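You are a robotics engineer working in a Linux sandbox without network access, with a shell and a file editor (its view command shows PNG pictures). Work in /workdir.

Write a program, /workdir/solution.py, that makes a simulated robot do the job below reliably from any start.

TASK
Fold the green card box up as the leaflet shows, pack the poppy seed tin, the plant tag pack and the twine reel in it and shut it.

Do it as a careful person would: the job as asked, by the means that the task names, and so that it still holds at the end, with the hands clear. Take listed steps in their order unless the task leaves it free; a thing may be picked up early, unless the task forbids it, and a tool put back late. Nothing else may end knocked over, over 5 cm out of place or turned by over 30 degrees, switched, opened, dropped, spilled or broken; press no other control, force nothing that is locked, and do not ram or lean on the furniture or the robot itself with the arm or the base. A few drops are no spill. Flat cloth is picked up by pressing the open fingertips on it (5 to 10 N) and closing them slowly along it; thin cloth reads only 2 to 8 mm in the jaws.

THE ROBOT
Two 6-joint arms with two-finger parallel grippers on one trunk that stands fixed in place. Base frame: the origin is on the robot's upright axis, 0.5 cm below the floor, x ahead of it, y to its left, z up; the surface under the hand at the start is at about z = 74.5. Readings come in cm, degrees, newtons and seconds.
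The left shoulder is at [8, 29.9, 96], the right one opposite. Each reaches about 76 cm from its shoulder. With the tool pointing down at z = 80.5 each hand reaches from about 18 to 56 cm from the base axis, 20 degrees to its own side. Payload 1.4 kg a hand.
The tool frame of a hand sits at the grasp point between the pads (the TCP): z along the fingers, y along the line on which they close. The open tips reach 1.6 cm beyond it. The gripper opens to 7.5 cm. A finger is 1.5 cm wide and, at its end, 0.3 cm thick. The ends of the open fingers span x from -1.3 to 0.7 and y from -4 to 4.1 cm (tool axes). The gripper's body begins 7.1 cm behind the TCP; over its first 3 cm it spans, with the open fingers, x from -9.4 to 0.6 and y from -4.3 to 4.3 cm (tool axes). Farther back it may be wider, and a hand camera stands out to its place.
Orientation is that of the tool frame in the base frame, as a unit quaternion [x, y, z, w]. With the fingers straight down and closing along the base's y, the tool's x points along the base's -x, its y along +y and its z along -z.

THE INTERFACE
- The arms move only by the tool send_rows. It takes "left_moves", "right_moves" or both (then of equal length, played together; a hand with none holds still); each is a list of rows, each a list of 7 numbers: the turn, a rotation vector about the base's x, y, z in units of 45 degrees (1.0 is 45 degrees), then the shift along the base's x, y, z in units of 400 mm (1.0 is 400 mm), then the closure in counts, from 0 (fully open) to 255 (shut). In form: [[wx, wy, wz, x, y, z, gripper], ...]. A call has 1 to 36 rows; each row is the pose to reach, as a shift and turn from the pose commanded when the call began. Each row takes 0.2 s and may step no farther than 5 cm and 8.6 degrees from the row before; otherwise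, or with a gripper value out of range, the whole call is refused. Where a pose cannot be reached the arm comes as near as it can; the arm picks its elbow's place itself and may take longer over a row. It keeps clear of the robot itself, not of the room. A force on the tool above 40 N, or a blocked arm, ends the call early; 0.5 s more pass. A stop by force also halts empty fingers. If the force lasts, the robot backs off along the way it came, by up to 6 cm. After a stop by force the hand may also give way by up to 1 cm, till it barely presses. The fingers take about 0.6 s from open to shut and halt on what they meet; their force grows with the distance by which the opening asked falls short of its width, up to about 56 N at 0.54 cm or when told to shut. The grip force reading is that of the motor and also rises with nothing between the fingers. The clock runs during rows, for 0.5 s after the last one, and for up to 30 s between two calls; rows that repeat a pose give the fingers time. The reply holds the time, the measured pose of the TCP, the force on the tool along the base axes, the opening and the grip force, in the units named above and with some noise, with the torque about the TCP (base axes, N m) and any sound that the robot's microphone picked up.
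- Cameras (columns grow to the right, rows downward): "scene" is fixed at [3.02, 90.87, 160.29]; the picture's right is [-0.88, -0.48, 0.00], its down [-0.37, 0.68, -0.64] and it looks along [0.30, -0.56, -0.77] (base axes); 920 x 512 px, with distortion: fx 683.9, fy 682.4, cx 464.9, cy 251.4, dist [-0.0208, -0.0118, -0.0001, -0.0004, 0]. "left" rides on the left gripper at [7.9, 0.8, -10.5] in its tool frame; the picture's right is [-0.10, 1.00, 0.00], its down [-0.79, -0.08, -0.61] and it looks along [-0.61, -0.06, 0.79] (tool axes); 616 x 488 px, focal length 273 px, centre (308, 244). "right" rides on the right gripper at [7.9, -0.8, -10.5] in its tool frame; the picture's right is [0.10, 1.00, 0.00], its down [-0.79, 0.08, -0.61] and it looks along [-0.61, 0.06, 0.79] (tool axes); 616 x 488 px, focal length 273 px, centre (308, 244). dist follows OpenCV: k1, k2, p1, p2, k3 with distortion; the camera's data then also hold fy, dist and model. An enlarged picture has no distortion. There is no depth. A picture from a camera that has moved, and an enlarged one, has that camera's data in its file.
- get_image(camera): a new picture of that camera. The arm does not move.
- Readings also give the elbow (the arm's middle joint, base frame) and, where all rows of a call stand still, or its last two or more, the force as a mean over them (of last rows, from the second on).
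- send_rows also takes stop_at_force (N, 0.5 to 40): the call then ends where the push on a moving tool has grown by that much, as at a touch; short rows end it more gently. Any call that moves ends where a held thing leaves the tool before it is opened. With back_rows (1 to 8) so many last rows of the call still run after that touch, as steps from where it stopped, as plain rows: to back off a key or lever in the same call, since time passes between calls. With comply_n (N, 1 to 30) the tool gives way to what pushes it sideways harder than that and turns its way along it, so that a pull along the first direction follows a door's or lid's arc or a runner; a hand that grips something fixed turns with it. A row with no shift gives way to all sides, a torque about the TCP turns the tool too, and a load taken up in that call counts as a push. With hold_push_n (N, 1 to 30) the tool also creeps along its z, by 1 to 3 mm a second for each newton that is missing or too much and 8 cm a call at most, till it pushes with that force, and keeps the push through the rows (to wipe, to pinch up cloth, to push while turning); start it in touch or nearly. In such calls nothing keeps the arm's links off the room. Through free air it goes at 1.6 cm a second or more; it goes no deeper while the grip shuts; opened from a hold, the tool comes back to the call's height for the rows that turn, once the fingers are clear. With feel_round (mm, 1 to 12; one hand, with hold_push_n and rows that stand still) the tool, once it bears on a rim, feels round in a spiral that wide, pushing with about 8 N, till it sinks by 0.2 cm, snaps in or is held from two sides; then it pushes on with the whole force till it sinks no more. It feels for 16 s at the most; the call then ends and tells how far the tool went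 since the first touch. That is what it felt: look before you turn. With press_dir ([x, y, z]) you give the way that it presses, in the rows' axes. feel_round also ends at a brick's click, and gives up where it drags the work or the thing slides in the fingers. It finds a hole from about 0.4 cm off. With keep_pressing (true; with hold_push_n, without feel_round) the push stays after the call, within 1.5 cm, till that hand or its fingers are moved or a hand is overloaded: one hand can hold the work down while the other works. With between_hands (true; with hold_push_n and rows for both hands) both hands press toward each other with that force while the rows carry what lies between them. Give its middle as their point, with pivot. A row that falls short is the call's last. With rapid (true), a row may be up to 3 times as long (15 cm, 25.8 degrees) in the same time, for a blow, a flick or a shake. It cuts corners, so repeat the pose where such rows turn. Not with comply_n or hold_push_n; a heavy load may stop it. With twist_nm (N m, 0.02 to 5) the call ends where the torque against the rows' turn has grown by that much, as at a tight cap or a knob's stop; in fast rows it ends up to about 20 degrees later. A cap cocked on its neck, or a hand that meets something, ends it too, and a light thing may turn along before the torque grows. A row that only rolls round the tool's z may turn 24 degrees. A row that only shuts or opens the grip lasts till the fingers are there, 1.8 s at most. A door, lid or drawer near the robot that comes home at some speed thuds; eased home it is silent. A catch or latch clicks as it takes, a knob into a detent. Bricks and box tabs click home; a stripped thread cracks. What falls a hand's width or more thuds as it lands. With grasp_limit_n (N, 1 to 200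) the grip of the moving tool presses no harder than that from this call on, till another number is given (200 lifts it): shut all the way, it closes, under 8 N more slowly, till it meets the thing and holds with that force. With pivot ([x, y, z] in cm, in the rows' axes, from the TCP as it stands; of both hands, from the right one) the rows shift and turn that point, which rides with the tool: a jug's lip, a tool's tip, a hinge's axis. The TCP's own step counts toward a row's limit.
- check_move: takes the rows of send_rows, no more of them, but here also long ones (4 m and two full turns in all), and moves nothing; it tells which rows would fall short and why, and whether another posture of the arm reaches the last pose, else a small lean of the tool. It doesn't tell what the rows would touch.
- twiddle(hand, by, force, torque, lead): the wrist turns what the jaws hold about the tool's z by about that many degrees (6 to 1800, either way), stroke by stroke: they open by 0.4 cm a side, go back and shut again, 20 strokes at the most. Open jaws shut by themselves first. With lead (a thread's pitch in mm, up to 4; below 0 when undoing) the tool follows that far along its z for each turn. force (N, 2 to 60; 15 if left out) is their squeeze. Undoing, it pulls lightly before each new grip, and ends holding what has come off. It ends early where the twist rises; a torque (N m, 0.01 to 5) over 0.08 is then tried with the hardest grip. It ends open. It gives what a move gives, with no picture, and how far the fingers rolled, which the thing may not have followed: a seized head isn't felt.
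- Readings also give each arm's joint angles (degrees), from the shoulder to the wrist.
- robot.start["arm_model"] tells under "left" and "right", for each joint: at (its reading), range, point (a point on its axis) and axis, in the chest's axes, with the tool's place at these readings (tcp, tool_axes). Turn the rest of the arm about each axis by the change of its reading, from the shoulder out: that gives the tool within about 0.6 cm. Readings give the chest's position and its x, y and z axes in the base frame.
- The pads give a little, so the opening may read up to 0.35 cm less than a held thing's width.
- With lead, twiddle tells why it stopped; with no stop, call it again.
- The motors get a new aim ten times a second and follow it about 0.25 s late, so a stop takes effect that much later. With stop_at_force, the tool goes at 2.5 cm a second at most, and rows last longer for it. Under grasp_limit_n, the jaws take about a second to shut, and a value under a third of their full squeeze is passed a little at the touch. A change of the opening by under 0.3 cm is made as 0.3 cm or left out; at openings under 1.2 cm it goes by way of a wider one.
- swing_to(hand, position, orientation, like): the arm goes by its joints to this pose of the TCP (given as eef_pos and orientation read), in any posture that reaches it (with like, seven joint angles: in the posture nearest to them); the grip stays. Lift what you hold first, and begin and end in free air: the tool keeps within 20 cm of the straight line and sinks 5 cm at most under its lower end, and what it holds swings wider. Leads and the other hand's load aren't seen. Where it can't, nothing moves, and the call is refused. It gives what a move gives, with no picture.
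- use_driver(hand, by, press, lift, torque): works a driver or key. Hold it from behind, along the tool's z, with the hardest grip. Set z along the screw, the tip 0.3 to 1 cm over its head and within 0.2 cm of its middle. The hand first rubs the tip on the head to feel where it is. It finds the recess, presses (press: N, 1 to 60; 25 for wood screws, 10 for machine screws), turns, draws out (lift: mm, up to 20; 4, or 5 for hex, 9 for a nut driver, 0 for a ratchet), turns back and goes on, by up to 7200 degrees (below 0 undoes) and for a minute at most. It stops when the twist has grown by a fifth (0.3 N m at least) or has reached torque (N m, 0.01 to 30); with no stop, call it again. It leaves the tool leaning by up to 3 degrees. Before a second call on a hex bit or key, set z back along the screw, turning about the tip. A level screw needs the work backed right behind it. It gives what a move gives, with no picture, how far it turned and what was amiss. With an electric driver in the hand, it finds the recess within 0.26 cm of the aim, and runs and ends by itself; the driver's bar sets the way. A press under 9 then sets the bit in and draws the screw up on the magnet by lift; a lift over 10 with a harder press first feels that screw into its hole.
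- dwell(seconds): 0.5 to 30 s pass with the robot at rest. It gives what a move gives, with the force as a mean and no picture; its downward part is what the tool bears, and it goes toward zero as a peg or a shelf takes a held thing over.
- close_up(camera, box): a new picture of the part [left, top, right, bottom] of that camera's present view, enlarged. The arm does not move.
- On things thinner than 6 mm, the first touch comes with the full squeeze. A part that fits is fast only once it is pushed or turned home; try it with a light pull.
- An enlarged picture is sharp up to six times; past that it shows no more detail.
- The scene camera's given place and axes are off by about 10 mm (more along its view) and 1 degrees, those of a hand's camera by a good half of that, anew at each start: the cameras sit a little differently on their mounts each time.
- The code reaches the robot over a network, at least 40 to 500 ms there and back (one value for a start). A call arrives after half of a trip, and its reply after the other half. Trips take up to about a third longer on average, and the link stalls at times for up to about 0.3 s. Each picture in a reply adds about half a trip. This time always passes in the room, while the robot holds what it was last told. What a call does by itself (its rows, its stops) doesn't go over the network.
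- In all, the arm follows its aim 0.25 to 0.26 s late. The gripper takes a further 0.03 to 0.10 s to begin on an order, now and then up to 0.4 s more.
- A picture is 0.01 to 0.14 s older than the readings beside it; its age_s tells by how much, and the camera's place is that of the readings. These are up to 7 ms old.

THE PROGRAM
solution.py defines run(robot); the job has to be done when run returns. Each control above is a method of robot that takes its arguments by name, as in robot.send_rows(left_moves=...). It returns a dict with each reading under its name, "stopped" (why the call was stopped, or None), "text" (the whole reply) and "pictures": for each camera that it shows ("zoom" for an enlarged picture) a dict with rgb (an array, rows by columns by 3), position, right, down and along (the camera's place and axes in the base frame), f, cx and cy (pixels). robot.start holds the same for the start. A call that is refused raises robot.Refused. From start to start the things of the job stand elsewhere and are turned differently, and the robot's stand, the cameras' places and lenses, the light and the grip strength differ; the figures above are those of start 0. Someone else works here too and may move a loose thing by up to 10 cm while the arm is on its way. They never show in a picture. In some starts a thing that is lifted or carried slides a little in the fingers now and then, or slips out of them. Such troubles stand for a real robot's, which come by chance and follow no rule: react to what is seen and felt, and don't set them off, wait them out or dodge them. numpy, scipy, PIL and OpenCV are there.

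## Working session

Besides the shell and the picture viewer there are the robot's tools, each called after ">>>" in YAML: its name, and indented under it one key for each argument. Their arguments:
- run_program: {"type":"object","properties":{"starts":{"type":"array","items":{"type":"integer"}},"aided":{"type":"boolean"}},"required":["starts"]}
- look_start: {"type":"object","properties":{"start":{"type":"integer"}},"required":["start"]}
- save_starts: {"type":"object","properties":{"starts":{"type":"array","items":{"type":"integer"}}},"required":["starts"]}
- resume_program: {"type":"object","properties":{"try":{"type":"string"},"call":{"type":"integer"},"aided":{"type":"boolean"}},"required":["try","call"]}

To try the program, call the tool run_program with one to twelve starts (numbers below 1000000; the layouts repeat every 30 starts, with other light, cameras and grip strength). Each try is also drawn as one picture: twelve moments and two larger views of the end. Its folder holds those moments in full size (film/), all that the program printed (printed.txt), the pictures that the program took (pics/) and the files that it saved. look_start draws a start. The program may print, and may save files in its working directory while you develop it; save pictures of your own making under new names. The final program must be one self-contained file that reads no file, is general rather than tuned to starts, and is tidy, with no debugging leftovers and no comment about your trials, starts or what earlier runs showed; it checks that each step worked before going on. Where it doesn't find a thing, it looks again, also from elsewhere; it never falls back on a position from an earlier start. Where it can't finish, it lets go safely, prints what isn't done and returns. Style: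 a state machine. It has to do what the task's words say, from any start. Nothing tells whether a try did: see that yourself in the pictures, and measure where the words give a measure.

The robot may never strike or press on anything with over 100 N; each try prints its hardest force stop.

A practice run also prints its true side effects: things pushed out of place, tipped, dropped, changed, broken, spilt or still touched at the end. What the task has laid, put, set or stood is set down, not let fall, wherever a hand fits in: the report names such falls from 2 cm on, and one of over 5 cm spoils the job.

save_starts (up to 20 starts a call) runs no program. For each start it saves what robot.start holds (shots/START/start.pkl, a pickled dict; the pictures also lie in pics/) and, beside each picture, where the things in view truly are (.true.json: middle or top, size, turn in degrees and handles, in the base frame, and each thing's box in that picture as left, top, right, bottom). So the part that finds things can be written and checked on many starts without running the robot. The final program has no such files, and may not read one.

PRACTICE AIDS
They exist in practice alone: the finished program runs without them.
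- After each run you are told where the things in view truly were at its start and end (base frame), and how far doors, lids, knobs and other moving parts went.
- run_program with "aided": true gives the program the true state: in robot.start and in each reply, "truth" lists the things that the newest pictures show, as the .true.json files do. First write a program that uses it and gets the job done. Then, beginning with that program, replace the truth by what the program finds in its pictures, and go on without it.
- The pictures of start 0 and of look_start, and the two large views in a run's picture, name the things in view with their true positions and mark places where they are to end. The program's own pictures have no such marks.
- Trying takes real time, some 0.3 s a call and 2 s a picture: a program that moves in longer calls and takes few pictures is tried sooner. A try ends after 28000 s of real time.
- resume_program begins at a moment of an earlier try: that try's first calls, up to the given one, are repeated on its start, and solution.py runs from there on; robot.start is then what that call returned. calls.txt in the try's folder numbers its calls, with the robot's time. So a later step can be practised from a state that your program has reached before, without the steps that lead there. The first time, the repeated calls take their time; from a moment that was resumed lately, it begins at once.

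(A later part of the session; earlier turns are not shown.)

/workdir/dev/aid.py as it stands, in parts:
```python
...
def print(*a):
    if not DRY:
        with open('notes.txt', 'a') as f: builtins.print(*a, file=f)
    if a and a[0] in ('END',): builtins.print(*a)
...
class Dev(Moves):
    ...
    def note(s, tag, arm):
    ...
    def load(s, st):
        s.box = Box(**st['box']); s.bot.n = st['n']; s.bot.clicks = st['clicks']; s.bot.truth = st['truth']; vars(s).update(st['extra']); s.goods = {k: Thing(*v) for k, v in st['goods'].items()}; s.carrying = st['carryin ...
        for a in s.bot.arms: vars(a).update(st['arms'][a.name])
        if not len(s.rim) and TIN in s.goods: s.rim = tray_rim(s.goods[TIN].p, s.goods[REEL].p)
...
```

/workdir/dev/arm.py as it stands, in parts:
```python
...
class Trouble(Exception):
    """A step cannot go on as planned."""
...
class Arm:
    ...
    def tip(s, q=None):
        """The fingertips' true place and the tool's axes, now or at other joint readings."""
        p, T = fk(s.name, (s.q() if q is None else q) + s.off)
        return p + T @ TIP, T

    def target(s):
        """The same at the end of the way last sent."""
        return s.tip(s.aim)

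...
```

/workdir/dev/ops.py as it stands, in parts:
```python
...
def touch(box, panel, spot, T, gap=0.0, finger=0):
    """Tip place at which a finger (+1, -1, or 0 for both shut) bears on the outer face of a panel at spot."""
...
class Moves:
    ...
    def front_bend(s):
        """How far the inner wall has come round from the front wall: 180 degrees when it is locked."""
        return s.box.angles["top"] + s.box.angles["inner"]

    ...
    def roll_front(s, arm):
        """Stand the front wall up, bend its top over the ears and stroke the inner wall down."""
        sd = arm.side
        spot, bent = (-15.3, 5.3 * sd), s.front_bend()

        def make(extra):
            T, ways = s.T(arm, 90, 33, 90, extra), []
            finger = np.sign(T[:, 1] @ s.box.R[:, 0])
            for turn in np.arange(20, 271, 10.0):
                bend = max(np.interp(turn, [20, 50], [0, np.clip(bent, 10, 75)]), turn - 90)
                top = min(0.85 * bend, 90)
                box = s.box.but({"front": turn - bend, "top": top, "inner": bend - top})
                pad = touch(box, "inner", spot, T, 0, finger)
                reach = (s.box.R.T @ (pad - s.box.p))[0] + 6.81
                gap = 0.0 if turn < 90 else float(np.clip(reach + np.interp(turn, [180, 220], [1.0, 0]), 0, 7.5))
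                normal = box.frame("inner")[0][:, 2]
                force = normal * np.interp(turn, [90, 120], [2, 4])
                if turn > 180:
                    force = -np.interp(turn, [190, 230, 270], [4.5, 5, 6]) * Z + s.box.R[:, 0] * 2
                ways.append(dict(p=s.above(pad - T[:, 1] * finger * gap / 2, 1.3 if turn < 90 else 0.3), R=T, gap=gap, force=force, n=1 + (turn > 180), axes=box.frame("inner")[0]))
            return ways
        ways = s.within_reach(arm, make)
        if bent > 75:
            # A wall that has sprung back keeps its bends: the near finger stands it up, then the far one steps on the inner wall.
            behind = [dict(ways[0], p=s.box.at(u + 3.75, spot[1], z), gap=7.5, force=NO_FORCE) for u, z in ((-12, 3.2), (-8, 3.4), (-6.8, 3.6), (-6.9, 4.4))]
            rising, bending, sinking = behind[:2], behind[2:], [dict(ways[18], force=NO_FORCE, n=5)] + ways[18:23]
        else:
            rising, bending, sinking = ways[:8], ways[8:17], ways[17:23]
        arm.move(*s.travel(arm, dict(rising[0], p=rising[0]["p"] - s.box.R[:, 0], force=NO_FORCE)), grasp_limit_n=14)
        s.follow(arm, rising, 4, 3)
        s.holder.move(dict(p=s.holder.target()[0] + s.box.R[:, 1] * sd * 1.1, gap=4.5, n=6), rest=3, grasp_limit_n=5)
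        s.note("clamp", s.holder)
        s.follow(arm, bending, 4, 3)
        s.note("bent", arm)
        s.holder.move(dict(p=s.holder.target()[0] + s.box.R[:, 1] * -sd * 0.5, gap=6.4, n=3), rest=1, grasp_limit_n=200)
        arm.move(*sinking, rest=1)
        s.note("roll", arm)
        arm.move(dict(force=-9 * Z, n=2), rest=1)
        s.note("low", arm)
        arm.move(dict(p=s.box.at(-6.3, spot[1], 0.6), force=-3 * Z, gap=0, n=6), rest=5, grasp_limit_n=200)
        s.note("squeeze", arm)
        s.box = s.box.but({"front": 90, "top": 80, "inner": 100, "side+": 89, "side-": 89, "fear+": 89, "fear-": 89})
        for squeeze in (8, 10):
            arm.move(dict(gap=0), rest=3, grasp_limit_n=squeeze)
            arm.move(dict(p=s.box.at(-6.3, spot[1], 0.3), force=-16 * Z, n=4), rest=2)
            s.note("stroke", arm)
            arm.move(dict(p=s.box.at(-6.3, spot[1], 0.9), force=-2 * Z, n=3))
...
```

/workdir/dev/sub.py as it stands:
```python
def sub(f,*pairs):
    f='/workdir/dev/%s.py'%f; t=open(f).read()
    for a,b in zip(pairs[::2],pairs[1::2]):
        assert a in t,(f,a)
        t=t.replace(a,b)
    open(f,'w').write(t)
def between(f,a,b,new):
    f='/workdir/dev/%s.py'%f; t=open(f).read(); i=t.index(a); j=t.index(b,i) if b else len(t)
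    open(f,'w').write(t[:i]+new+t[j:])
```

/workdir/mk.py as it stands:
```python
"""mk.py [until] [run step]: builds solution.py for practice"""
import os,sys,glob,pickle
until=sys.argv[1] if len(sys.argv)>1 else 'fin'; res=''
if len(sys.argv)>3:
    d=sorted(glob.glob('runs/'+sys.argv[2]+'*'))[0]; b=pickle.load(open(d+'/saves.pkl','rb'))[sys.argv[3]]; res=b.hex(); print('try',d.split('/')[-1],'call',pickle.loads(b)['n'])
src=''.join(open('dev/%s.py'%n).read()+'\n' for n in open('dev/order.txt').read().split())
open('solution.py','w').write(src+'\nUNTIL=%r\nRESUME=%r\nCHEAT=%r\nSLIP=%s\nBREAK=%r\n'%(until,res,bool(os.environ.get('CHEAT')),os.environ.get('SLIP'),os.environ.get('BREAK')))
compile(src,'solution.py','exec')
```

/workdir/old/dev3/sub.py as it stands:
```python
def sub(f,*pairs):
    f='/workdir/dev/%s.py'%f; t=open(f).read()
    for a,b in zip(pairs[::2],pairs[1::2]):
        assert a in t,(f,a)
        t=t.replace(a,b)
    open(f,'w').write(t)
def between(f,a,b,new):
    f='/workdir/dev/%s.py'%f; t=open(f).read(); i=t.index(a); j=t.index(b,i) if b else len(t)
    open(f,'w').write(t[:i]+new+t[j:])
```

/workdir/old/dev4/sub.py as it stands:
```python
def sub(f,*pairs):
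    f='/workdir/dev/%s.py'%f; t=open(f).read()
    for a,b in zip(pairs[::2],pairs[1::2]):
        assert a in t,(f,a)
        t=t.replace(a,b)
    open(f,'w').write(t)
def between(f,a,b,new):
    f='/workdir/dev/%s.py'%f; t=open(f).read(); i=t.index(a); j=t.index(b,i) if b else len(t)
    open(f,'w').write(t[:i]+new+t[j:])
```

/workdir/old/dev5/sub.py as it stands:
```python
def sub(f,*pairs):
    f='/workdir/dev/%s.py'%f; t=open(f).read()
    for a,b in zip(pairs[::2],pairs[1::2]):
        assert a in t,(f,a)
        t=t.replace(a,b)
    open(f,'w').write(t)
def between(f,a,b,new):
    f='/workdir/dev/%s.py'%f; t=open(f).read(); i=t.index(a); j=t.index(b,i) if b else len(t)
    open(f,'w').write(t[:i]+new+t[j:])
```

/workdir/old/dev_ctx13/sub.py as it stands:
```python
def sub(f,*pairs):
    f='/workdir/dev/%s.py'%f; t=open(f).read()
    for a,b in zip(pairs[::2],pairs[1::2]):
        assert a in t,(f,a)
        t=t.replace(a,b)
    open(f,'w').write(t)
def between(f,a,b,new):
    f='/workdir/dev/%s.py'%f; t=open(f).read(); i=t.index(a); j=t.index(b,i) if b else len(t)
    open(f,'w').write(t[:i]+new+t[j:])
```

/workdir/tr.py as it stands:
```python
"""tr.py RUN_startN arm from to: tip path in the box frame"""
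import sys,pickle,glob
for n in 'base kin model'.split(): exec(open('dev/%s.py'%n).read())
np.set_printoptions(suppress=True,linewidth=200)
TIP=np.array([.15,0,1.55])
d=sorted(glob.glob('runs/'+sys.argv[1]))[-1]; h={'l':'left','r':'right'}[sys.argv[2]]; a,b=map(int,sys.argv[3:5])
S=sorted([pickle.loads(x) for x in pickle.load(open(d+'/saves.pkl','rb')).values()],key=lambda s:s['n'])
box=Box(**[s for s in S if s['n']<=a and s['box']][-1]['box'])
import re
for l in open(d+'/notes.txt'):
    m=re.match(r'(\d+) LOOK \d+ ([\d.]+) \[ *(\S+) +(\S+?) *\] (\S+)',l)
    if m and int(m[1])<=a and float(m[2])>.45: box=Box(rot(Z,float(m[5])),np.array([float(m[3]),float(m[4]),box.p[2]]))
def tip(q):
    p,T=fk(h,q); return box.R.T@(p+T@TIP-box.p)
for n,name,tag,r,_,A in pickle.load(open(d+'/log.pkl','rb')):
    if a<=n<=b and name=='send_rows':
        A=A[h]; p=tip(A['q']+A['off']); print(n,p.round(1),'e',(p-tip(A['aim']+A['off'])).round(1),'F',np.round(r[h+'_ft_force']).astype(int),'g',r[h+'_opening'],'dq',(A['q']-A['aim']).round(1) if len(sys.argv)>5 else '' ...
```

```bash
cd /workdir; cat > /tmp/t.py <<'E'
import sys,pickle,glob
d=sorted(glob.glob('runs/'+sys.argv[1]))[-1]; a,b=map(int,sys.argv[2:4])
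for n,name,tag,r,_,A in pickle.load(open(d+'/log.pkl','rb')):
    if a<=n<=b and name=='send_rows':
        T={t['name'][15:]:t.get('now') for t in r.get('truth',[])}
        print(n,[round(T.get(k,-99)) for k in ('front wall','wall top','inner wall','right front ear','left front ear','right side','left side')])
E
cp /tmp/t.py ang.py; python3 ang.py 104_start112 312 384; python3 tr.py 104_start112 r 312 384
```

```text
314 [24, 1, 0, -99, 69, 71, 82]
316 [24, 1, 0, 63, 69, -99, 82]
318 [26, 1, 0, 63, 69, 71, 82]
320 [59, 8, 7, 76, 78, 70, 73]
322 [77, 8, 7, 84, 85, 70, 72]
324 [76, 7, 6, 84, 89, 70, 92]
326 [91, 13, 10, 94, 90, 70, 92]
328 [91, 43, 13, 103, 90, 74, 92]
330 [90, 67, 23, 102, 90, 85, 92]
333 [90, 73, 23, 100, 90, 87, 92]
335 [90, 73, 23, 100, 90, 87, 92]
337 [64, 47, 12, 85, 85, 84, 83]
339 [62, 47, 12, 84, 84, 83, 83]
341 [50, 41, 11, 81, 80, 82, 81]
343 [50, 41, 11, 81, 80, 82, 81]
345 [50, 41, 11, 81, 80, 82, 81]
349 [50, 41, 11, 81, 80, 82, 81]
351 [49, 41, 11, 89, 79, 92, 81]
353 [49, 41, 11, 89, 79, 92, 81]
355 [48, 41, 11, 80, 79, 82, 81]
357 [48, 41, 11, 80, 79, 82, 81]
359 [48, 41, 11, 80, 79, 82, 81]
363 [48, 41, 11, 80, 79, 82, 81]
365 [48, 41, 11, 80, 79, 82, 81]
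367 [48, 41, 11, 80, 79, 82, 81]
369 [48, 41, 11, 80, 79, 82, 81]
371 [48, 41, 11, 80, 79, 82, 81]
373 [48, 41, 11, 80, 89, 82, 92]
375 [76, 49, 12, 86, 89, 79, 92]
377 [80, 60, 16, 89, 89, 81, 92]
379 [53, 53, 12, 80, 89, 81, 92]
381 [52, 51, 12, 80, 83, 81, 84]
383 [6, 78, 16, 48, 69, 80, 84]
314 [ -3.1 -22.5  17.6] e [-0.2  0.4 -0.4] F [-2  0  0] g 7.44 dq  
316 [-19.8  -5.7   0.8] e [-0.4 -0.4 -0.5] F [1 0 1] g 3.26 dq  
318 [-16.4  -4.2   2.8] e [-0.2  1.1  0.9] F [-5 -3  3] g 0.0 dq  
320 [-11.3  -4.2   7.6] e [0.3 1.1 0.3] F [-5  1  3] g 0.0 dq  
322 [-8.2 -5.2  8.5] e [-0.   0.1 -0.1] F [-4 -1  1] g 0.0 dq  
324 [-8.6 -5.6  8.3] e [-0.4 -0.3 -0.2] F [-4 -2  1] g 0.0 dq  
326 [-6.8 -5.7  8.2] e [-0.3 -0.4 -0.2] F [-8 -3  3] g 2.59 dq  
328 [-6.2 -5.6  7.1] e [-0.5 -0.3 -0.1] F [-5 -3  5] g 4.18 dq  
330 [-6.  -5.5  5.3] e [-0.7 -0.2  0.1] F [-2 -1  9] g 4.92 dq  
333 [-6.1 -5.5  5.1] e [-0.   0.  -0.1] F [-1 -2  8] g 4.92 dq  
335 [-6.1 -5.5  5.1] e [-0.   0.  -0.1] F [-2 -1  7] g 4.92 dq  
337 [-6.1 -6.4  8.9] e [-0.1  0.2  0. ] F [ 0  1 -2] g 6.18 dq  
339 [-6.1 -6.5  8.9] e [-0.2  0.1  0. ] F [-1  0 -2] g 6.18 dq  
341 [ -3.1 -22.7  18.6] e [0.1 0.4 0.6] F [3 0 0] g 7.47 dq  
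343 [ -3.1 -22.7  18.6] e [0.1 0.4 0.6] F [2 0 0] g 7.47 dq  
345 [ -3.1 -22.7  18.6] e [0.1 0.4 0.6] F [2 1 0] g 7.47 dq  
349 [-12.1 -36.1  21.8] e [0.2 0.3 0.4] F [-1  0 -2] g 7.47 dq  
351 [-12.2 -36.2  21.8] e [0.2 0.2 0.4] F [-1  1 -2] g 7.47 dq  
353 [-12.2 -36.2  21.8] e [0.2 0.2 0.4] F [ 0  0 -2] g 7.47 dq  
355 [-12.2 -36.2  21.8] e [0.2 0.2 0.4] F [-1  0 -1] g 7.47 dq  
357 [-12.2 -36.2  21.8] e [0.2 0.2 0.4] F [ 0  1 -2] g 7.47 dq  
359 [ -2.9 -22.8  17.4] e [-0.1 -0.1 -0.6] F [-1  0  0] g 7.47 dq  
363 [ -2.9 -22.8  17.4] e [-0.1 -0.1 -0.6] F [-2 -1  0] g 7.47 dq  
365 [-19.4  -5.4   0.8] e [-0.9 -0.7 -0.5] F [-1  1  1] g 3.29 dq  
367 [-14.5  -3.6   2.2] e [1.6 1.  0.9] F [-2 -1  1] g 0.0 dq  
369 [-11.3  -3.6   6. ] e [1.5 1.  1.1] F [ 0  1 -2] g 0.0 dq  
371 [-9.7 -4.6  7.2] e [ 0.4 -0.   0.2] F [-3 -2  0] g 0.0 dq  
373 [-10.2  -5.    6.8] e [-0.1 -0.4 -0.2] F [-3 -1  0] g 0.0 dq  
375 [-4.5 -4.4  8.3] e [1.9 0.2 0.2] F [-4 -1  0] g 1.0 dq  
377 [-4.  -4.4  7.4] e [0.8 0.1 0.3] F [-4 -1  2] g 4.22 dq  
379 [-5.8 -4.6  5.3] e [-1.4 -0.   0.1] F [-2  0  4] g 4.92 dq  
381 [-5.9 -4.6  5.2] e [-1.6 -0.1 -0.1] F [-2  0  4] g 4.92 dq  
383 [-9.1 -5.1  1.1] e [-4.6 -0.5 -0.9] F [-5  2  6] g 2.63 dq  
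```

```bash
cd /workdir; for r in $(ls -d runs/0[6-9]* runs/10* | tail -150); do [ -f $r/notes.txt ] && grep -H -E '^[0-9]+ bent r' $r/notes.txt; done | sed -E 's/runs.//; s/.notes.txt//' | awk '{print}' | sed -E 's/ box.*//' | cut -c1-150 | tail -70
```

```text
104_start112:330 bent r [-6.  -5.5  5.3] e [-0.7 -0.2  0.1] F [-2 -1  9] g 4.92 fear- 102 front 90 side- 85 top 67 inner 23 fear+ 90
104_start112:379 bent r [-6.7 -5.3  5.4] e [-1.4 -0.   0.1] F [-2  0  4] g 4.92 front 53 side- 81 top 53 inner 12
104_start112:510 bent r [-6.5 -5.4  5.1] e [-1.3 -0.1 -0.2] F [-1  1  4] g 4.92 fear- 68 front 3 side- 74 top 99 inner 19 fear+ 89
104_start112:571 bent r [-2.9 -5.   4.2] e [ 0.2  0.3 -0.2] F [ 1  1 -2] g 7.47 fear- 88 top 139 inner 43
104_start112:632 bent r [-3.2 -5.2  4.4] e [-0.   0.1 -0. ] F [-1  0 -2] g 7.51 fear- 87 side- 74 top 141
105_start112:330 bent r [-6.  -5.5  5.4] e [-0.7 -0.2  0.1] F [-2 -1  8] g 4.92 fear- 102 front 90 side- 85 top 67 inner 23 fear+ 90
```

```bash
cd /workdir; ls runs | sed 's/_.*//' | sort -n | uniq -c | tail -32 | awk '{printf "%s:%s ",$2,$1}'; echo; grep -H -E '^[0-9]+ bent r' runs/{7,8,9}[0-9]_*/notes.txt runs/102*/notes.txt | sed -E 's/runs.//; s/.notes.txt//; s/ box.*//' | cut -c1-130 | tail -60
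```

```text
073:1 074:1 075:1 076:1 077:1 078:1 079:1 080:4 081:2 082:1 083:1 084:6 085:1 086:1 087:1 088:1 089:1 090:1 091:1 092:1 093:8 094:1 095:4 096:10 097:12 099:1 100:12 101:12 102:3 103:1 104:1 105:1 grep: runs/7[0-9]_*/notes.txt: No such file or directory
grep: runs/8[0-9]_*/notes.txt: No such file or directory
grep: runs/9[0-9]_*/notes.txt: No such file or directory
```

```bash
cd /workdir; grep -H -E '^[0-9]+ bent r' runs/09[3-9]_*/notes.txt runs/102*/notes.txt | sed -E 's/runs.//; s/.notes.txt//; s/ box.*//; s/ F \[.*\] g/ g/; s/fear. [0-9]+//g; s/side. [0-9]+//g' | cut -c1-110 | tail -40;  grep -h -E '^[0-9]+ roll r' runs/09[3-9]_*/notes.txt runs/102*/notes.txt | sed -E 's/.* e \[ *([^ ]+) .*/\1/' | sort -n | tr '\n' ' '
```

```text
-0.2 -0.1 -0.1 -0.1 -0.1 -0.1 -0. 0. 0. 0. 0. 0.1 0.1 0.1 0.1 0.1 0.1 0.1 0.1 0.1 0.2 0.2 0.2 0.2 0.2 0.2 0.2 0.2 0.3 0.3 0.3 0.3 0.4 0.4 
```

```bash
cd /workdir; for d in runs/09[3-7]_* runs/102*; do n=$(grep -E '^[0-9]+ roll r' $d/notes.txt | head -1 | cut -d' ' -f1); [ -n "$n" ] && echo $(basename $d) $(python3 tr.py $(basename $d) r $((n-4)) $((n-4)) | sed 's/dq//') $(python3 ang.py $(basename $d) $((n-4)) $((n-4)) | cut -d' ' -f2-4); done
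```

```text
093_start0 328 [-5.7 -5.1 5.3] e [-0.4 0.1 0.1] F [-2 0 7] g 5.04 [90, 71, 20,
093_start12 300 [-5.7 -5.2 5.4] e [-0.5 0.1 0.2] F [-1 0 7] g 5.15 [90, 68, 22,
093_start18 425 [-5.6 -5.3 5.5] e [-0.3 -0. 0.2] F [-1 -1 7] g 4.93 [90, 67, 21,
093_start27 344 [-5.8 -5.5 5.1] e [-0.5 -0.1 -0.2] F [-2 -1 7] g 5.16 [90, 69, 27,
093_start37 332 [-5.6 -5.1 5.2] e [-0.3 0.1 -0.1] F [-1 0 7] g 4.95 [90, 72, 21,
093_start58 331 [-5.7 -5.4 5.3] e [-0.4 -0.1 0. ] F [-2 0 8] g 4.9 [90, 70, 22,
095_start18 369 [-5.6 -5.4 5.3] e [-0.3 -0.1 0. ] F [-1 1 6] g 4.93 [90, 70, 21,
095_start35 404 [-5.6 -5.1 5.4] e [-0.3 0.2 0.2] F [-2 0 6] g 4.95 [90, 71, 18,
095_start37 340 [-5.5 -5.2 5.2] e [-0.2 0.1 -0.1] F [0 1 8] g 4.95 [90, 72, 21,
095_start58 318 [-5.5 -5.2 5.3] e [-0.2 0.1 0. ] F [-2 1 7] g 4.93 [90, 70, 24,
096_start30 407 [-5.8 -5.3 5.4] e [-0.6 -0. 0.2] F [-3 -2 8] g 4.92 [90, 71, 21,
096_start31 350 [-6. -5.1 5.4] e [-0.6 0.2 0.2] F [-3 0 8] g 5.16 [90, 68, 20,
096_start33 414 [-5.5 -5.3 5.2] e [-0.2 -0. -0. ] F [ 0 -1 6] g 4.94 [90, 71, 20,
096_start36 344 [-5.7 -5.4 5. ] e [-0.4 -0.1 -0.2] F [-2 -1 7] g 4.9 [90, 73, 24,
096_start38 340 [-5.7 -5.2 5.5] e [-0.4 0.1 0.2] F [-2 -1 8] g 5.16 [90, 68, 20,
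096_start39 391 [-5.8 -5.2 5.4] e [-0.5 0.1 0.1] F [-3 0 8] g 4.95 [90, 67, 23,
096_start40 346 [-5.7 -5.3 5.2] e [-0.4 0. -0.1] F [-1 0 7] g 5.15 [90, 70, 24,
096_start41 322 [-5.8 -5.2 5.1] e [-0.5 0.1 -0.1] F [-1 1 7] g 5.16 [90, 71, 23,
096_start42 324 [-5.3 -5.1 5.3] e [-0. 0.1 0. ] F [0 1 6] g 5.17 [90, 70, 20,
096_start43 358 [-5.5 -5.3 5.3] e [-0.2 0. 0. ] F [0 0 7] g 4.91 [90, 71, 21,
097_start32 330 [-5.7 -5.3 5.2] e [-0.4 0. -0.1] F [-1 0 8] g 4.92 [90, 70, 24,
097_start34 330 [-5.5 -5.1 5.4] e [-0.2 0.3 0.2] F [-1 1 6] g 5.16 [90, 70, 20,
097_start44 328 [-6.1 -5.4 5. ] e [-0.8 -0.1 -0.3] F [0 0 7] g 5.17 [90, 72, 28,
097_start45 330 [-5.6 -5.2 5.4] e [-0.3 0.1 0.1] F [-3 0 7] g 5.17 [90, 68, 22,
097_start46 350 [-5.6 -5.2 5.2] e [-0.3 0.1 -0. ] F [-2 -1 7] g 5.16 [90, 68, 25,
097_start47 346 [-5.6 -5.1 5.3] e [-0.4 0.2 0. ] F [-2 0 7] g 5.16 [90, 68, 24,
097_start49 356 [-6. -5.7 5.1] e [-0.7 -0.4 -0.1] F [-1 -3 8] g 4.93 [90, 71, 24,
097_start50 322 [-5.5 -5.2 5.3] e [-0.3 0.1 0.1] F [-2 0 7] g 4.93 [90, 71, 21,
097_start52 330 [-5.9 -5.1 5.2] e [-0.5 0.2 -0.1] F [-2 -1 7] g 4.92 [90, 71, 24,
097_start53 405 [-5.8 -5.2 5.4] e [-0.5 0.1 0.2] F [-3 0 8] g 4.91 [90, 67, 22,
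097_start54 346 [-5.9 -5.2 5.3] e [-0.6 0.1 0. ] F [-1 0 8] g 5.15 [90, 68, 24,
102_start112 332 [-6. -5.5 5.2] e [-0.7 -0.2 -0. ] F [-2 -1 7] g 4.92 [90, 72, 22,
102_start113 330 [-5.8 -5.4 5.3] e [-0.5 -0.1 0. ] F [-1 -1 8] g 5.14 [90, 68, 25,
102_start115 362 [-5.4 -5.2 5.3] e [-0.1 0.1 0.1] F [0 1 6] g 4.9 [90, 72, 20,grep: runs/094_start19/notes.txt: No such file or directory
```

```bash
cd /workdir; cp -r dev old/dev_ctx14; cat > /tmp/e.py <<'E'
from sub import *
sub('ops', '''        spot, bent = (-15.3, 5.3 * sd), s.front_bend()
''', '''        spot, bent = np.array([-15.3, 5.3 * sd]), s.front_bend()
        nearer = np.interp(bent, [10, 30], [0, 1.8])  # a wall that has been bent before gives way more, so its edge needs more room

        def check(most):
            if (arm.target()[0] - arm.tip()[0]) @ s.box.R[:, 0] > most:
                raise Trouble("the front wall has slipped past the finger")
''',
'''pad = touch(box, "inner", spot, T, 0, finger)''','''pad = touch(box, "inner", spot + [np.interp(turn, [160, 200], [nearer, 0]), 0], T, 0, finger)''',
'''        s.note("bent", arm)
''','''        s.note("bent", arm)
        check(1.15)
''',
'''        s.note("roll", arm)
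''','''        s.note("roll", arm)
        check(2.0)
''')
E
cd dev; PYTHONPATH=. python3 /tmp/e.py; cd ..; BREAK=bent python3 mk.py left_back_ear 102_start112 front_wall
```

```text
try 102_start112 call 312
```

>>> resume_program:
  try: "102_start112"
  call: 312
  aided: true

```text
start 112: the program ran to its end; ended at 579 s after 110 calls; force stops 0; side effects: none; picture: runs/106_start112/film.png
truly, at the start (base frame, cm): green card box middle [42.4, 11.8, 74.7], turned -115.0 degrees; poppy seed tin middle [26.2, -16.3, 76.0], turned -92.0 degrees; green card box inside top [42.5, 11.7, 74.9], turned -115.0 degrees; plant tag pack middle [35.3, -16.5, 75.9], turned -88.0 degrees; twine reel middle [44.4, -16.8, 76.0], turned -92.0 degrees; green card box right front ear middle [28.9, 4.9, 74.7], turned to -0.0 degrees (shut 90.0, open 0.0); green card box front wall middle [34.2, 15.7, 74.7], turned to -0.0 degrees (shut 90.0, open 0.0); green card box right side middle [37.2, 0.9, 74.7], turned to 0.0 degrees (shut 90.0, open 0.0); green card box wall top middle [31.8, 16.8, 74.7], turned to -0.0 degrees (shut 90.0, open 0.0); goods tray middle [35.3, -16.5, 75.2], turned -92.0 degrees; green card box inner wall middle [29.4, 17.9, 74.7], turned to 0.0 degrees (shut 90.0, open 0.0); green card box right back ear middle [45.4, -2.9, 74.7], turned to 0.0 degrees (shut 90.0, open 0.0); green card box back wall middle [50.5, 8.0, 74.7], turned to -0.0 degrees (shut 90.0, open 0.0); green card box left front ear middle [39.2, 26.6, 74.7], turned to -0.0 degrees (shut 90.0, open 0.0); green card box left side middle [47.5, 22.7, 74.7], turned to 0.0 degrees (shut 90.0, open 0.0); green card box right lid wing middle [53.8, -5.7,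 74.7], turned to 0.0 degrees (shut 90.0, open 0.0)
truly, at the end (base frame, cm): green card box middle [45.7, 5.3, 74.7], turned -91.0 degrees; poppy seed tin middle [26.2, -16.3, 76.0], turned -92.0 degrees; green card box inside top [45.9, 5.3, 74.9], turned -91.0 degrees; plant tag pack middle [35.3, -16.5, 75.9], turned -88.0 degrees; twine reel middle [44.4, -16.8, 76.0], turned -92.0 degrees; goods tray middle [35.3, -16.5, 75.2], turned -92.0 degrees; green card box right side middle [45.5, -4.4, 77.1], turned to 89.8 degrees (shut 90.0, open 0.0); green card box right front ear middle [39.2, -1.3, 77.1], turned to 89.6 degrees (shut 90.0, open 0.0); green card box wall top middle [39.4, 5.4, 79.5], turned to 88.2 degrees (shut 90.0, open 0.0); green card box right back ear middle [54.5, -4.6, 77.1], turned to -0.7 degrees (shut 90.0, open 0.0); green card box left side middle [45.9, 14.9, 77.1], turned to 89.6 degrees (shut 90.0, open 0.0); green card box front wall middle [39.0, 5.4, 77.1], turned to 89.4 degrees (shut 90.0, open 0.0); green card box left back ear middle [54.8, 14.7, 77.1], turned to 1.3 degrees (shut 90.0, open 0.0); green card box right lid wing middle [63.3, -6.0, 74.7], turned to 0.0 degrees (shut 90.0, open 0.0); green card box back wall middle [54.7, 5.1, 74.7], turned to 0.0 degrees (shut 90.0, open 0.0); green card box lid middle [63.2, 5.0, 74.7], turned to -0.0 degrees (shut 90.0, open 0.0)
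truly, parts that move: green card box right front ear turns from 90 (shut) to 0 (open) degrees: -0 at the start, -0 to 103.2 on the way, 89.6 at the end; green card box front wall turns from 90 (shut) to 0 (open) degrees: -0 at the start, -0 to 90.6 on the way, 89.4 at the end; green card box right side turns from 90 (shut) to 0 (open) degrees: 0 at the start, 0 to 92.1 on the way, 89.8 at the end; green card box wall top turns from 90 (shut) to 0 (open) degrees: -0 at the start, -0 to 98.3 on the way, 88.2 at the end; green card box inner wall turns from 90 (shut) to 0 (open) degrees: 0 at the start, 0 to 108.4 on the way, 90.9 at the end; green card box right back ear turns from 90 (shut) to 0 (open) degrees: 0 at the start, -0.7 to 0 on the way, -0.7 at the end; green card box back wall turns from 90 (shut) to 0 (open) degrees: -0 at the start, -0.6 to -0 on the way, 0 at the end; green card box left front ear turns from 90 (shut) to 0 (open) degrees: -0 at the start, -0 to 90.1 on the way, 89.6 at the end
END {'front_wall': 3, 'recover': 1} left_back_ear
```

```bash
cd /workdir; d=$(ls -d runs/106*); cut -c1-200 $d/notes.txt | head -32; python3 ang.py 106_start112 363 390
```

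```text
== front_wall 1 312 t 426.9
324 clamp l [4.  6.9 0.3] e [-0.5 -0.3 -0.5] F [ 4  3 25] g 5.51 fear- 84 front 76 side- 70 top 7 inner 7 bear- -1 fear+ 89 side+ 92 bear+ 4 box (44.7, 4.7, -1.0, 0)
330 bent r [-6.  -5.5  5.4] e [-0.7 -0.2  0.1] F [-2 -1  8] g 4.92 fear- 101 front 90 side- 85 top 67 inner 23 fear+ 90 bear+ 3 box (44.8, 4.7, 0.0, 0)
FAIL front_wall 330 Trouble('staged')
== recover 1 330 t 449.9
347 LOOK 0 0.90 [47.6  3.1] 7 err [-0.1 -0.4] -0.2 fear+ 73/80 fear- 64/81 front 50/50 top 45/41 inner 5/11
== front_wall 2 347 t 470.6
351 pinch l [  0.3 -10.    2.7] e [0.3 0.1 0.2] F [ 2 -2  7] g 0.59 fear- 89 front 48 side- 92 top 41 inner 11 fear+ 79 side+ 81 bear+ 1 box (48.7, 4.1, 8.0, 0)
361 LOOK 1 0.88 [44.6  4.6] -2 err [-0.2 -0.2] -0.1 fear- 65/80 front 49/48 top 44/41 inner 5/11
373 clamp l [4.  6.7 0.2] e [-0.5 -0.5 -0.6] F [ 6  3 24] g 5.74 fear- 80 side- 82 fear+ 89 side+ 92 bear+ 3 box (45.7, 5.3, -1.0, 0)
379 bent r [-6.3 -5.2  5.6] e [-0.5  0.1  0.3] F [-6 -2  5] g 4.18 fear- 98 front 90 side- 85 top 66 inner 19 fear+ 90
383 roll r [-5.5 -5.1  2.8] e [-0.   0.2  0.8] F [-2 -1 11] g 2.77 fear- 90 side- 90 top 98 inner 40 side+ 90 bear+ 1
TEXT 385 ['stopped in row 3 (right hand): left']
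387 low r [-6.  -5.4  1.1] e [-0.6 -0.1 -0.9] F [0 1 8] g 2.63 inner 58
389 squeeze r [-6.7 -5.4  1.1] e [-0.4 -0.1  0.5] F [ 0 -4 14] g 0.89 top 72 inner 108
TEXT 393 ['heard: click, click']
393 stroke r [-7.2 -5.7  0.3] e [-0.9 -0.4  0. ] F [-1 -3 26] g 0.89 top 80 inner 101
405 press r [-4.1 -2.5  2.9] e [-0.4  0.3 -0.3] F [ 1  1 13] g 0.0 inner 99
407 press r [-4.6 -2.6  2.4] e [-0.9  0.3 -0.8] F [ 7  1 19] g 0.0 front 89 top 84 inner 96
422 LOOK 2 0.74 [44.8  4.5] -2 err [ 0.  -0.3] 0.2 front 80/89 top 69/88 inner 72/91
== front_wall 3 422 t 577.6
== left_back_ear 1 422 t 577.6
END {'front_wall': 3, 'recover': 1} left_back_ear
363 [48, 41, 11, -99, 79, 82, 81]
365 [48, 41, 11, 80, 79, -99, 81]
367 [48, 41, 11, 80, 79, 82, 81]
369 [48, 41, 11, 80, 79, 82, 81]
371 [48, 41, 11, 80, 79, 82, 81]
373 [48, 41, 11, 80, 89, 82, 92]
375 [82, 43, 11, 88, 89, 79, 92]
377 [90, 47, 13, 96, 90, 80, 92]
379 [90, 66, 19, 98, 90, 85, 92]
381 [90, 68, 19, 97, 90, 85, 92]
383 [90, 98, 40, 90, 90, 90, 90]
385 [90, 97, 54, 90, 90, 90, 90]
387 [90, 98, 58, 90, 90, 90, 90]
389 [90, 72, 108, 90, 90, 90, 90]
```

```bash
cd /workdir; BREAK=roll python3 mk.py left_back_ear 102_start112 front_wall
```

```text
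try 102_start112 call 312
```

>>> resume_program:
  try: "102_start112"
  call: 312
  aided: true

```text
start 112: the program ran to its end; ended at 609 s after 137 calls; force stops 0; side effects: none; picture: runs/107_start112/film.png
truly, at the start (base frame, cm): green card box middle [42.4, 11.8, 74.7], turned -115.0 degrees; poppy seed tin middle [26.2, -16.3, 76.0], turned -92.0 degrees; green card box inside top [42.5, 11.7, 74.9], turned -115.0 degrees; plant tag pack middle [35.3, -16.5, 75.9], turned -88.0 degrees; twine reel middle [44.4, -16.8, 76.0], turned -92.0 degrees; green card box right front ear middle [28.9, 4.9, 74.7], turned to -0.0 degrees (shut 90.0, open 0.0); green card box front wall middle [34.2, 15.7, 74.7], turned to -0.0 degrees (shut 90.0, open 0.0); green card box right side middle [37.2, 0.9, 74.7], turned to 0.0 degrees (shut 90.0, open 0.0); green card box wall top middle [31.8, 16.8, 74.7], turned to -0.0 degrees (shut 90.0, open 0.0); goods tray middle [35.3, -16.5, 75.2], turned -92.0 degrees; green card box inner wall middle [29.4, 17.9, 74.7], turned to 0.0 degrees (shut 90.0, open 0.0); green card box right back ear middle [45.4, -2.9, 74.7], turned to 0.0 degrees (shut 90.0, open 0.0); green card box back wall middle [50.5, 8.0, 74.7], turned to -0.0 degrees (shut 90.0, open 0.0); green card box left front ear middle [39.2, 26.6, 74.7], turned to -0.0 degrees (shut 90.0, open 0.0); green card box left side middle [47.5, 22.7, 74.7], turned to 0.0 degrees (shut 90.0, open 0.0); green card box right lid wing middle [53.8, -5.7, 74.7], turned to 0.0 degrees (shut 90.0, open 0.0)
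truly, at the end (base frame, cm): green card box middle [47.2, 3.8, 74.7], turned -89.0 degrees; poppy seed tin middle [26.2, -16.3, 76.0], turned -92.0 degrees; green card box inside top [47.4, 3.8, 74.9], turned -89.0 degrees; plant tag pack middle [35.3, -16.5, 75.9], turned -88.0 degrees; twine reel middle [44.4, -16.8, 76.0], turned -92.0 degrees; goods tray middle [35.3, -16.5, 75.2], turned -92.0 degrees; green card box right side middle [47.5, -5.8, 77.1], turned to 89.9 degrees (shut 90.0, open 0.0); green card box right front ear middle [41.1, -3.1, 77.1], turned to 89.6 degrees (shut 90.0, open 0.0); green card box wall top middle [40.9, 3.7, 79.4], turned to 90.6 degrees (shut 90.0, open 0.0); green card box left side middle [47.0, 13.5, 77.1], turned to 89.9 degrees (shut 90.0, open 0.0); green card box right back ear middle [56.4, -5.7, 77.1], turned to -0.6 degrees (shut 90.0, open 0.0); green card box front wall middle [40.6, 3.7, 77.1], turned to 89.4 degrees (shut 90.0, open 0.0); green card box left back ear middle [56.0, 13.6, 77.1], turned to 0.9 degrees (shut 90.0, open 0.0); green card box right lid wing middle [65.3, -6.7, 74.7], turned to 0.0 degrees (shut 90.0, open 0.0); green card box back wall middle [56.3, 4.0, 74.7], turned to 0.0 degrees (shut 90.0, open 0.0); green card box left lid wing middle [64.8, 15.2, 74.7], turned to 0.0 degrees (shut 90.0, open 0.0)
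truly, parts that move: green card box right front ear turns from 90 (shut) to 0 (open) degrees: -0 at the start, -0 to 108.6 on the way, 89.6 at the end; green card box front wall turns from 90 (shut) to 0 (open) degrees: -0 at the start, -0 to 90.6 on the way, 89.4 at the end; green card box right side turns from 90 (shut) to 0 (open) degrees: 0 at the start, 0 to 90 on the way, 89.9 at the end; green card box wall top turns from 90 (shut) to 0 (open) degrees: -0 at the start, -0 to 98.2 on the way, 90.6 at the end; green card box inner wall turns from 90 (shut) to 0 (open) degrees: 0 at the start, 0 to 105.6 on the way, 88.6 at the end; green card box right back ear turns from 90 (shut) to 0 (open) degrees: 0 at the start, -0.7 to 0 on the way, -0.6 at the end; green card box back wall turns from 90 (shut) to 0 (open) degrees: -0 at the start, -0 to -0 on the way, 0 at the end; green card box left front ear turns from 90 (shut) to 0 (open) degrees: -0 at the start, -0 to 90.1 on the way, 89.6 at the end
END {'front_wall': 4, 'recover': 2} left_back_ear
```

```bash
cd /workdir; d=$(ls -d runs/107*); cut -c1-170 $d/notes.txt | head -32; BREAK=clamp python3 mk.py left_back_ear 102_start112 front_wall
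```

```text
== front_wall 1 312 t 426.9
324 clamp l [3.7 7.  0.4] e [-0.8 -0.2 -0.4] F [ 1  4 23] g 5.37 fear- 84 front 75 side- 70 top 7 inner 6 bear- -1 fear+ 89 side+ 92 bear+ 4 box (44.7, 4.7, -1.0, 0)
330 bent r [-5.9 -5.4  5.3] e [-0.6 -0.1  0. ] F [-2 -1  8] g 4.92 fear- 101 front 90 side- 85 top 67 inner 24 fear+ 90 box (44.8, 4.7, 0.0, 0)
TEXT 334 ['stopped in row 13 (right hand): left']
336 roll r [-5.5 -5.4  2.4] e [-0.  -0.1  0.4] F [-3 -1 13] g 2.55 fear- 90 side- 90 top 98 inner 49 side+ 90 bear+ 1
FAIL front_wall 336 Trouble('staged')
== recover 1 336 t 457.7
355 LOOK 0 0.94 [44.6  3.1] 1 err [-0.1 -0.3] -0.4 fear+ 71/80 fear- 63/81 front 51/51 top 63/58 inner 20/28
== front_wall 2 355 t 481.0
363 clamp l [3.9 7.  0.3] e [-0.6 -0.2 -0.5] F [ 1  4 24] g 5.55 fear- 83 front 63 side- 81 top 58 inner 28 fear+ 89 side+ 92 bear+ 3 box (45.6, 4.0, 2.0, 0)
367 bent r [-4.2 -5.   4.2] e [-1.   0.3 -0.2] F [-3  0 -2] g 7.47 fear- 87 front 77 side- 80 top 55
371 roll r [-8.  -6.4  0.8] e [-2.5 -1.1 -1.2] F [-3  0  6] g 2.96 fear- 82 front 61 side- 79 top 48 inner 25 fear+ 84 side+ 82 bear+ 2
FAIL front_wall 371 Trouble('the front wall has slipped past the finger')
== recover 2 371 t 506.6
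388 LOOK 1 0.92 [46.3  3. ] 0 err [-0.  -0.3] -0.3 fear+ 74/79 fear- 69/76 front 51/51 top 53/48 inner 20/26
== front_wall 3 388 t 528.4
400 clamp l [3.5 7.  0.1] e [-1.  -0.2 -0.6] F [ 1  4 23] g 5.44 fear- 76 front 50 side- 76 inner 26 fear+ 89 side+ 92 bear+ 1 box (47.2, 3.9, 1.0, 0)
406 bent r [-6.5 -5.3  5.4] e [-0.8 -0.   0.1] F [-5 -1  3] g 4.18 fear- 109 front 90 side- 86 top 64 inner 29 fear+ 90
TEXT 410 ['stopped in row 13 (right hand): left']
412 roll r [-5.7 -5.6  1.8] e [-0.2 -0.3 -0.2] F [-2 -1  8] g 2.66 fear- 90 side- 90 top 98 inner 53 side+ 90 box (47.2, 3.8, 1.0, 0)
414 low r [-6.1 -5.6  1. ] e [-0.6 -0.3 -1. ] F [-1  0  9] g 2.66 inner 58
416 squeeze r [-6.7 -5.6  1. ] e [-0.4 -0.3  0.4] F [-1 -1 13] g 0.85 top 75 inner 106 box (47.2, 3.9, 1.0, 0)
TEXT 420 ['heard: click, click']
420 stroke r [-7.1 -5.6  0.1] e [-0.8 -0.3 -0.2] F [-2 -2 22] g 0.93 top 80 inner 100
432 press r [-3.9 -2.8  2.6] e [-0.2  0.1 -0.6] F [ 3 -1 10] g 0.0 front 89 inner 99 box (47.2, 3.8, 1.0, 0)
434 press r [-4.4 -2.8  2. ] e [-0.7  0.1 -1.2] F [ 4  1 18] g 0.0 top 87 inner 92
449 LOOK 2 0.85 [46.2  3. ] 0 err [-0.1 -0.4] -0.2 fear- 84/90 front 90/89 top 59/91 inner 104/89
== front_wall 4 449 t 607.9
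== left_back_ear 1 449 t 607.9
END {'front_wall': 4, 'recover': 2} left_back_ear
try 102_start112 call 312
```

>>> resume_program:
  try: "102_start112"
  call: 312
  aided: true

```text
start 112: the program ran to its end; ended at 586 s after 118 calls; force stops 0; side effects: none; picture: runs/108_start112/film.png
truly, at the start (base frame, cm): green card box middle [42.4, 11.8, 74.7], turned -115.0 degrees; poppy seed tin middle [26.2, -16.3, 76.0], turned -92.0 degrees; green card box inside top [42.5, 11.7, 74.9], turned -115.0 degrees; plant tag pack middle [35.3, -16.5, 75.9], turned -88.0 degrees; twine reel middle [44.4, -16.8, 76.0], turned -92.0 degrees; green card box right front ear middle [28.9, 4.9, 74.7], turned to -0.0 degrees (shut 90.0, open 0.0); green card box front wall middle [34.2, 15.7, 74.7], turned to -0.0 degrees (shut 90.0, open 0.0); green card box right side middle [37.2, 0.9, 74.7], turned to 0.0 degrees (shut 90.0, open 0.0); green card box wall top middle [31.8, 16.8, 74.7], turned to -0.0 degrees (shut 90.0, open 0.0); goods tray middle [35.3, -16.5, 75.2], turned -92.0 degrees; green card box inner wall middle [29.4, 17.9, 74.7], turned to 0.0 degrees (shut 90.0, open 0.0); green card box right back ear middle [45.4, -2.9, 74.7], turned to 0.0 degrees (shut 90.0, open 0.0); green card box back wall middle [50.5, 8.0, 74.7], turned to -0.0 degrees (shut 90.0, open 0.0); green card box left front ear middle [39.2, 26.6, 74.7], turned to -0.0 degrees (shut 90.0, open 0.0); green card box left side middle [47.5, 22.7, 74.7], turned to 0.0 degrees (shut 90.0, open 0.0); green card box right lid wing middle [53.8, -5.7, 74.7], turned to 0.0 degrees (shut 90.0, open 0.0)
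truly, at the end (base frame, cm): green card box middle [46.1, 5.3, 74.7], turned -90.0 degrees; poppy seed tin middle [26.2, -16.3, 76.0], turned -92.0 degrees; green card box inside top [46.3, 5.3, 74.9], turned -90.0 degrees; plant tag pack middle [35.3, -16.5, 75.9], turned -88.0 degrees; twine reel middle [44.4, -16.8, 76.0], turned -92.0 degrees; goods tray middle [35.3, -16.5, 75.2], turned -92.0 degrees; green card box right side middle [46.1, -4.4, 77.1], turned to 89.4 degrees (shut 90.0, open 0.0); green card box right front ear middle [39.8, -1.4, 77.1], turned to 89.6 degrees (shut 90.0, open 0.0); green card box wall top middle [39.8, 5.4, 79.5], turned to 85.0 degrees (shut 90.0, open 0.0); green card box right back ear middle [55.0, -4.4, 77.1], turned to -0.7 degrees (shut 90.0, open 0.0); green card box left side middle [46.2, 15.0, 77.1], turned to 88.9 degrees (shut 90.0, open 0.0); green card box front wall middle [39.4, 5.4, 77.1], turned to 89.4 degrees (shut 90.0, open 0.0); green card box inner wall middle [40.2, 5.3, 77.2], turned to 94.1 degrees (shut 90.0, open 0.0); green card box left back ear middle [55.2, 14.9, 77.1], turned to 0.9 degrees (shut 90.0, open 0.0); green card box right lid wing middle [63.9, -5.7, 74.7], turned to 0.1 degrees (shut 90.0, open 0.0); green card box back wall middle [55.2, 5.3, 74.7], turned to 0.0 degrees (shut 90.0, open 0.0)
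truly, parts that move: green card box right front ear turns from 90 (shut) to 0 (open) degrees: -0 at the start, -0 to 99.6 on the way, 89.6 at the end; green card box front wall turns from 90 (shut) to 0 (open) degrees: -0 at the start, -0 to 90.6 on the way, 89.4 at the end; green card box right side turns from 90 (shut) to 0 (open) degrees: 0 at the start, 0 to 92.1 on the way, 89.4 at the end; green card box wall top turns from 90 (shut) to 0 (open) degrees: -0 at the start, -0 to 98.3 on the way, 85 at the end; green card box inner wall turns from 90 (shut) to 0 (open) degrees: 0 at the start, 0 to 110.7 on the way, 94.1 at the end; green card box right back ear turns from 90 (shut) to 0 (open) degrees: 0 at the start, -0.7 to 0 on the way, -0.7 at the end; green card box back wall turns from 90 (shut) to 0 (open) degrees: -0 at the start, -0.4 to 0.4 on the way, 0 at the end; green card box left front ear turns from 90 (shut) to 0 (open) degrees: -0 at the start, -0 to 90.1 on the way, 89.6 at the end
END {'front_wall': 3, 'recover': 1} left_back_ear
```

```bash
cd /workdir; d=$(ls -d runs/108*); cut -c1-170 $d/notes.txt | head -32
```

```text
== front_wall 1 312 t 426.9
324 clamp l [4.  6.9 0.3] e [-0.5 -0.3 -0.5] F [ 4  3 25] g 5.51 fear- 84 front 75 side- 70 top 7 inner 7 bear- -1 fear+ 89 side+ 92 bear+ 4 box (44.7, 4.7, -1.0, 0)
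FAIL front_wall 324 Trouble('staged')
== recover 1 324 t 444.7
341 LOOK 0 0.92 [48.5  3.1] 4 err [-0.2 -0.4] -0.3 front 40/40 top 5/1 inner -2/1
== front_wall 2 341 t 465.5
345 pinch l [  0.4 -10.5   2.7] e [0.4 0.1 0.4] F [-1  0  7] g 0.48 fear- 88 front 32 side- 92 top 1 inner 1 fear+ 72 side+ 81 bear+ 1 box (49.8, 3.5, 6.0, 0)
355 LOOK 1 0.92 [44.9  4.6] -1 err [-0.2 -0.2] 0.2 front 32/32 top 2/1 inner -1/1
371 clamp l [3.8 6.7 0.1] e [-0.7 -0.5 -0.6] F [ 6  1 24] g 5.7 fear- 86 front 79 side- 74 top 5 inner 5 fear+ 89 side+ 92 wing+ 1 box (45.9, 5.3, 0.0, 0)
377 bent r [-6.1 -5.4  5.1] e [-0.8 -0.1 -0.1] F [-2 -1  8] g 5.14 fear- 98 front 90 side- 86 top 68 inner 25 fear+ 90 box (46.0, 5.3, 0.0, 0)
381 roll r [-5.6 -5.3  2.7] e [-0.1 -0.   0.7] F [-3 -2 12] g 2.74 fear- 90 side- 90 top 98 inner 42 side+ 90
TEXT 383 ['stopped in row 3 (right hand): left']
385 low r [-5.9 -5.7  0.9] e [-0.4 -0.4 -1.1] F [1 0 9] g 2.7 inner 58
387 squeeze r [-6.6 -5.5  1. ] e [-0.3 -0.2  0.4] F [ 0 -1 11] g 0.89 top 69 inner 111
391 stroke r [-7.2 -5.8  0.4] e [-0.9 -0.5  0.1] F [ 1 -2 24] g 0.89 top 70 inner 110
399 stroke r [-7.  -6.   0.3] e [-0.7 -0.7 -0. ] F [-2 -2 25] g 0.89 top 76 inner 104
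TEXT 413 ['heard: click, click']
413 press r [-4.1 -2.7  3. ] e [-0.4  0.2 -0.2] F [ 2  0 13] g 0.0 side- 89 top 81 inner 98 side+ 89 box (46.1, 5.3, 0.0, 0)
415 press r [-4.7 -2.7  2.5] e [-0.9  0.2 -0.7] F [ 5  2 18] g 0.0 front 89 top 82 inner 97
430 LOOK 2 0.79 [45.1  4.5] -2 err [-0.2 -0.3] -0.1 fear+ 84/90 front 80/89 top 112/85 inner 48/94
== front_wall 3 430 t 584.7
== left_back_ear 1 430 t 584.7
END {'front_wall': 3, 'recover': 1} left_back_ear
```

```bash
cd /workdir; cat > /tmp/e.py <<'E'
from sub import *
sub('ops', 'if bent > 75:', 'if bent > 95:', 'np.clip(bent, 10, 75)', 'np.clip(bent, 10, 80)')
E
cd dev; PYTHONPATH=. python3 /tmp/e.py; cd ..; python3 mk.py fin
```

```text
(no output)
```

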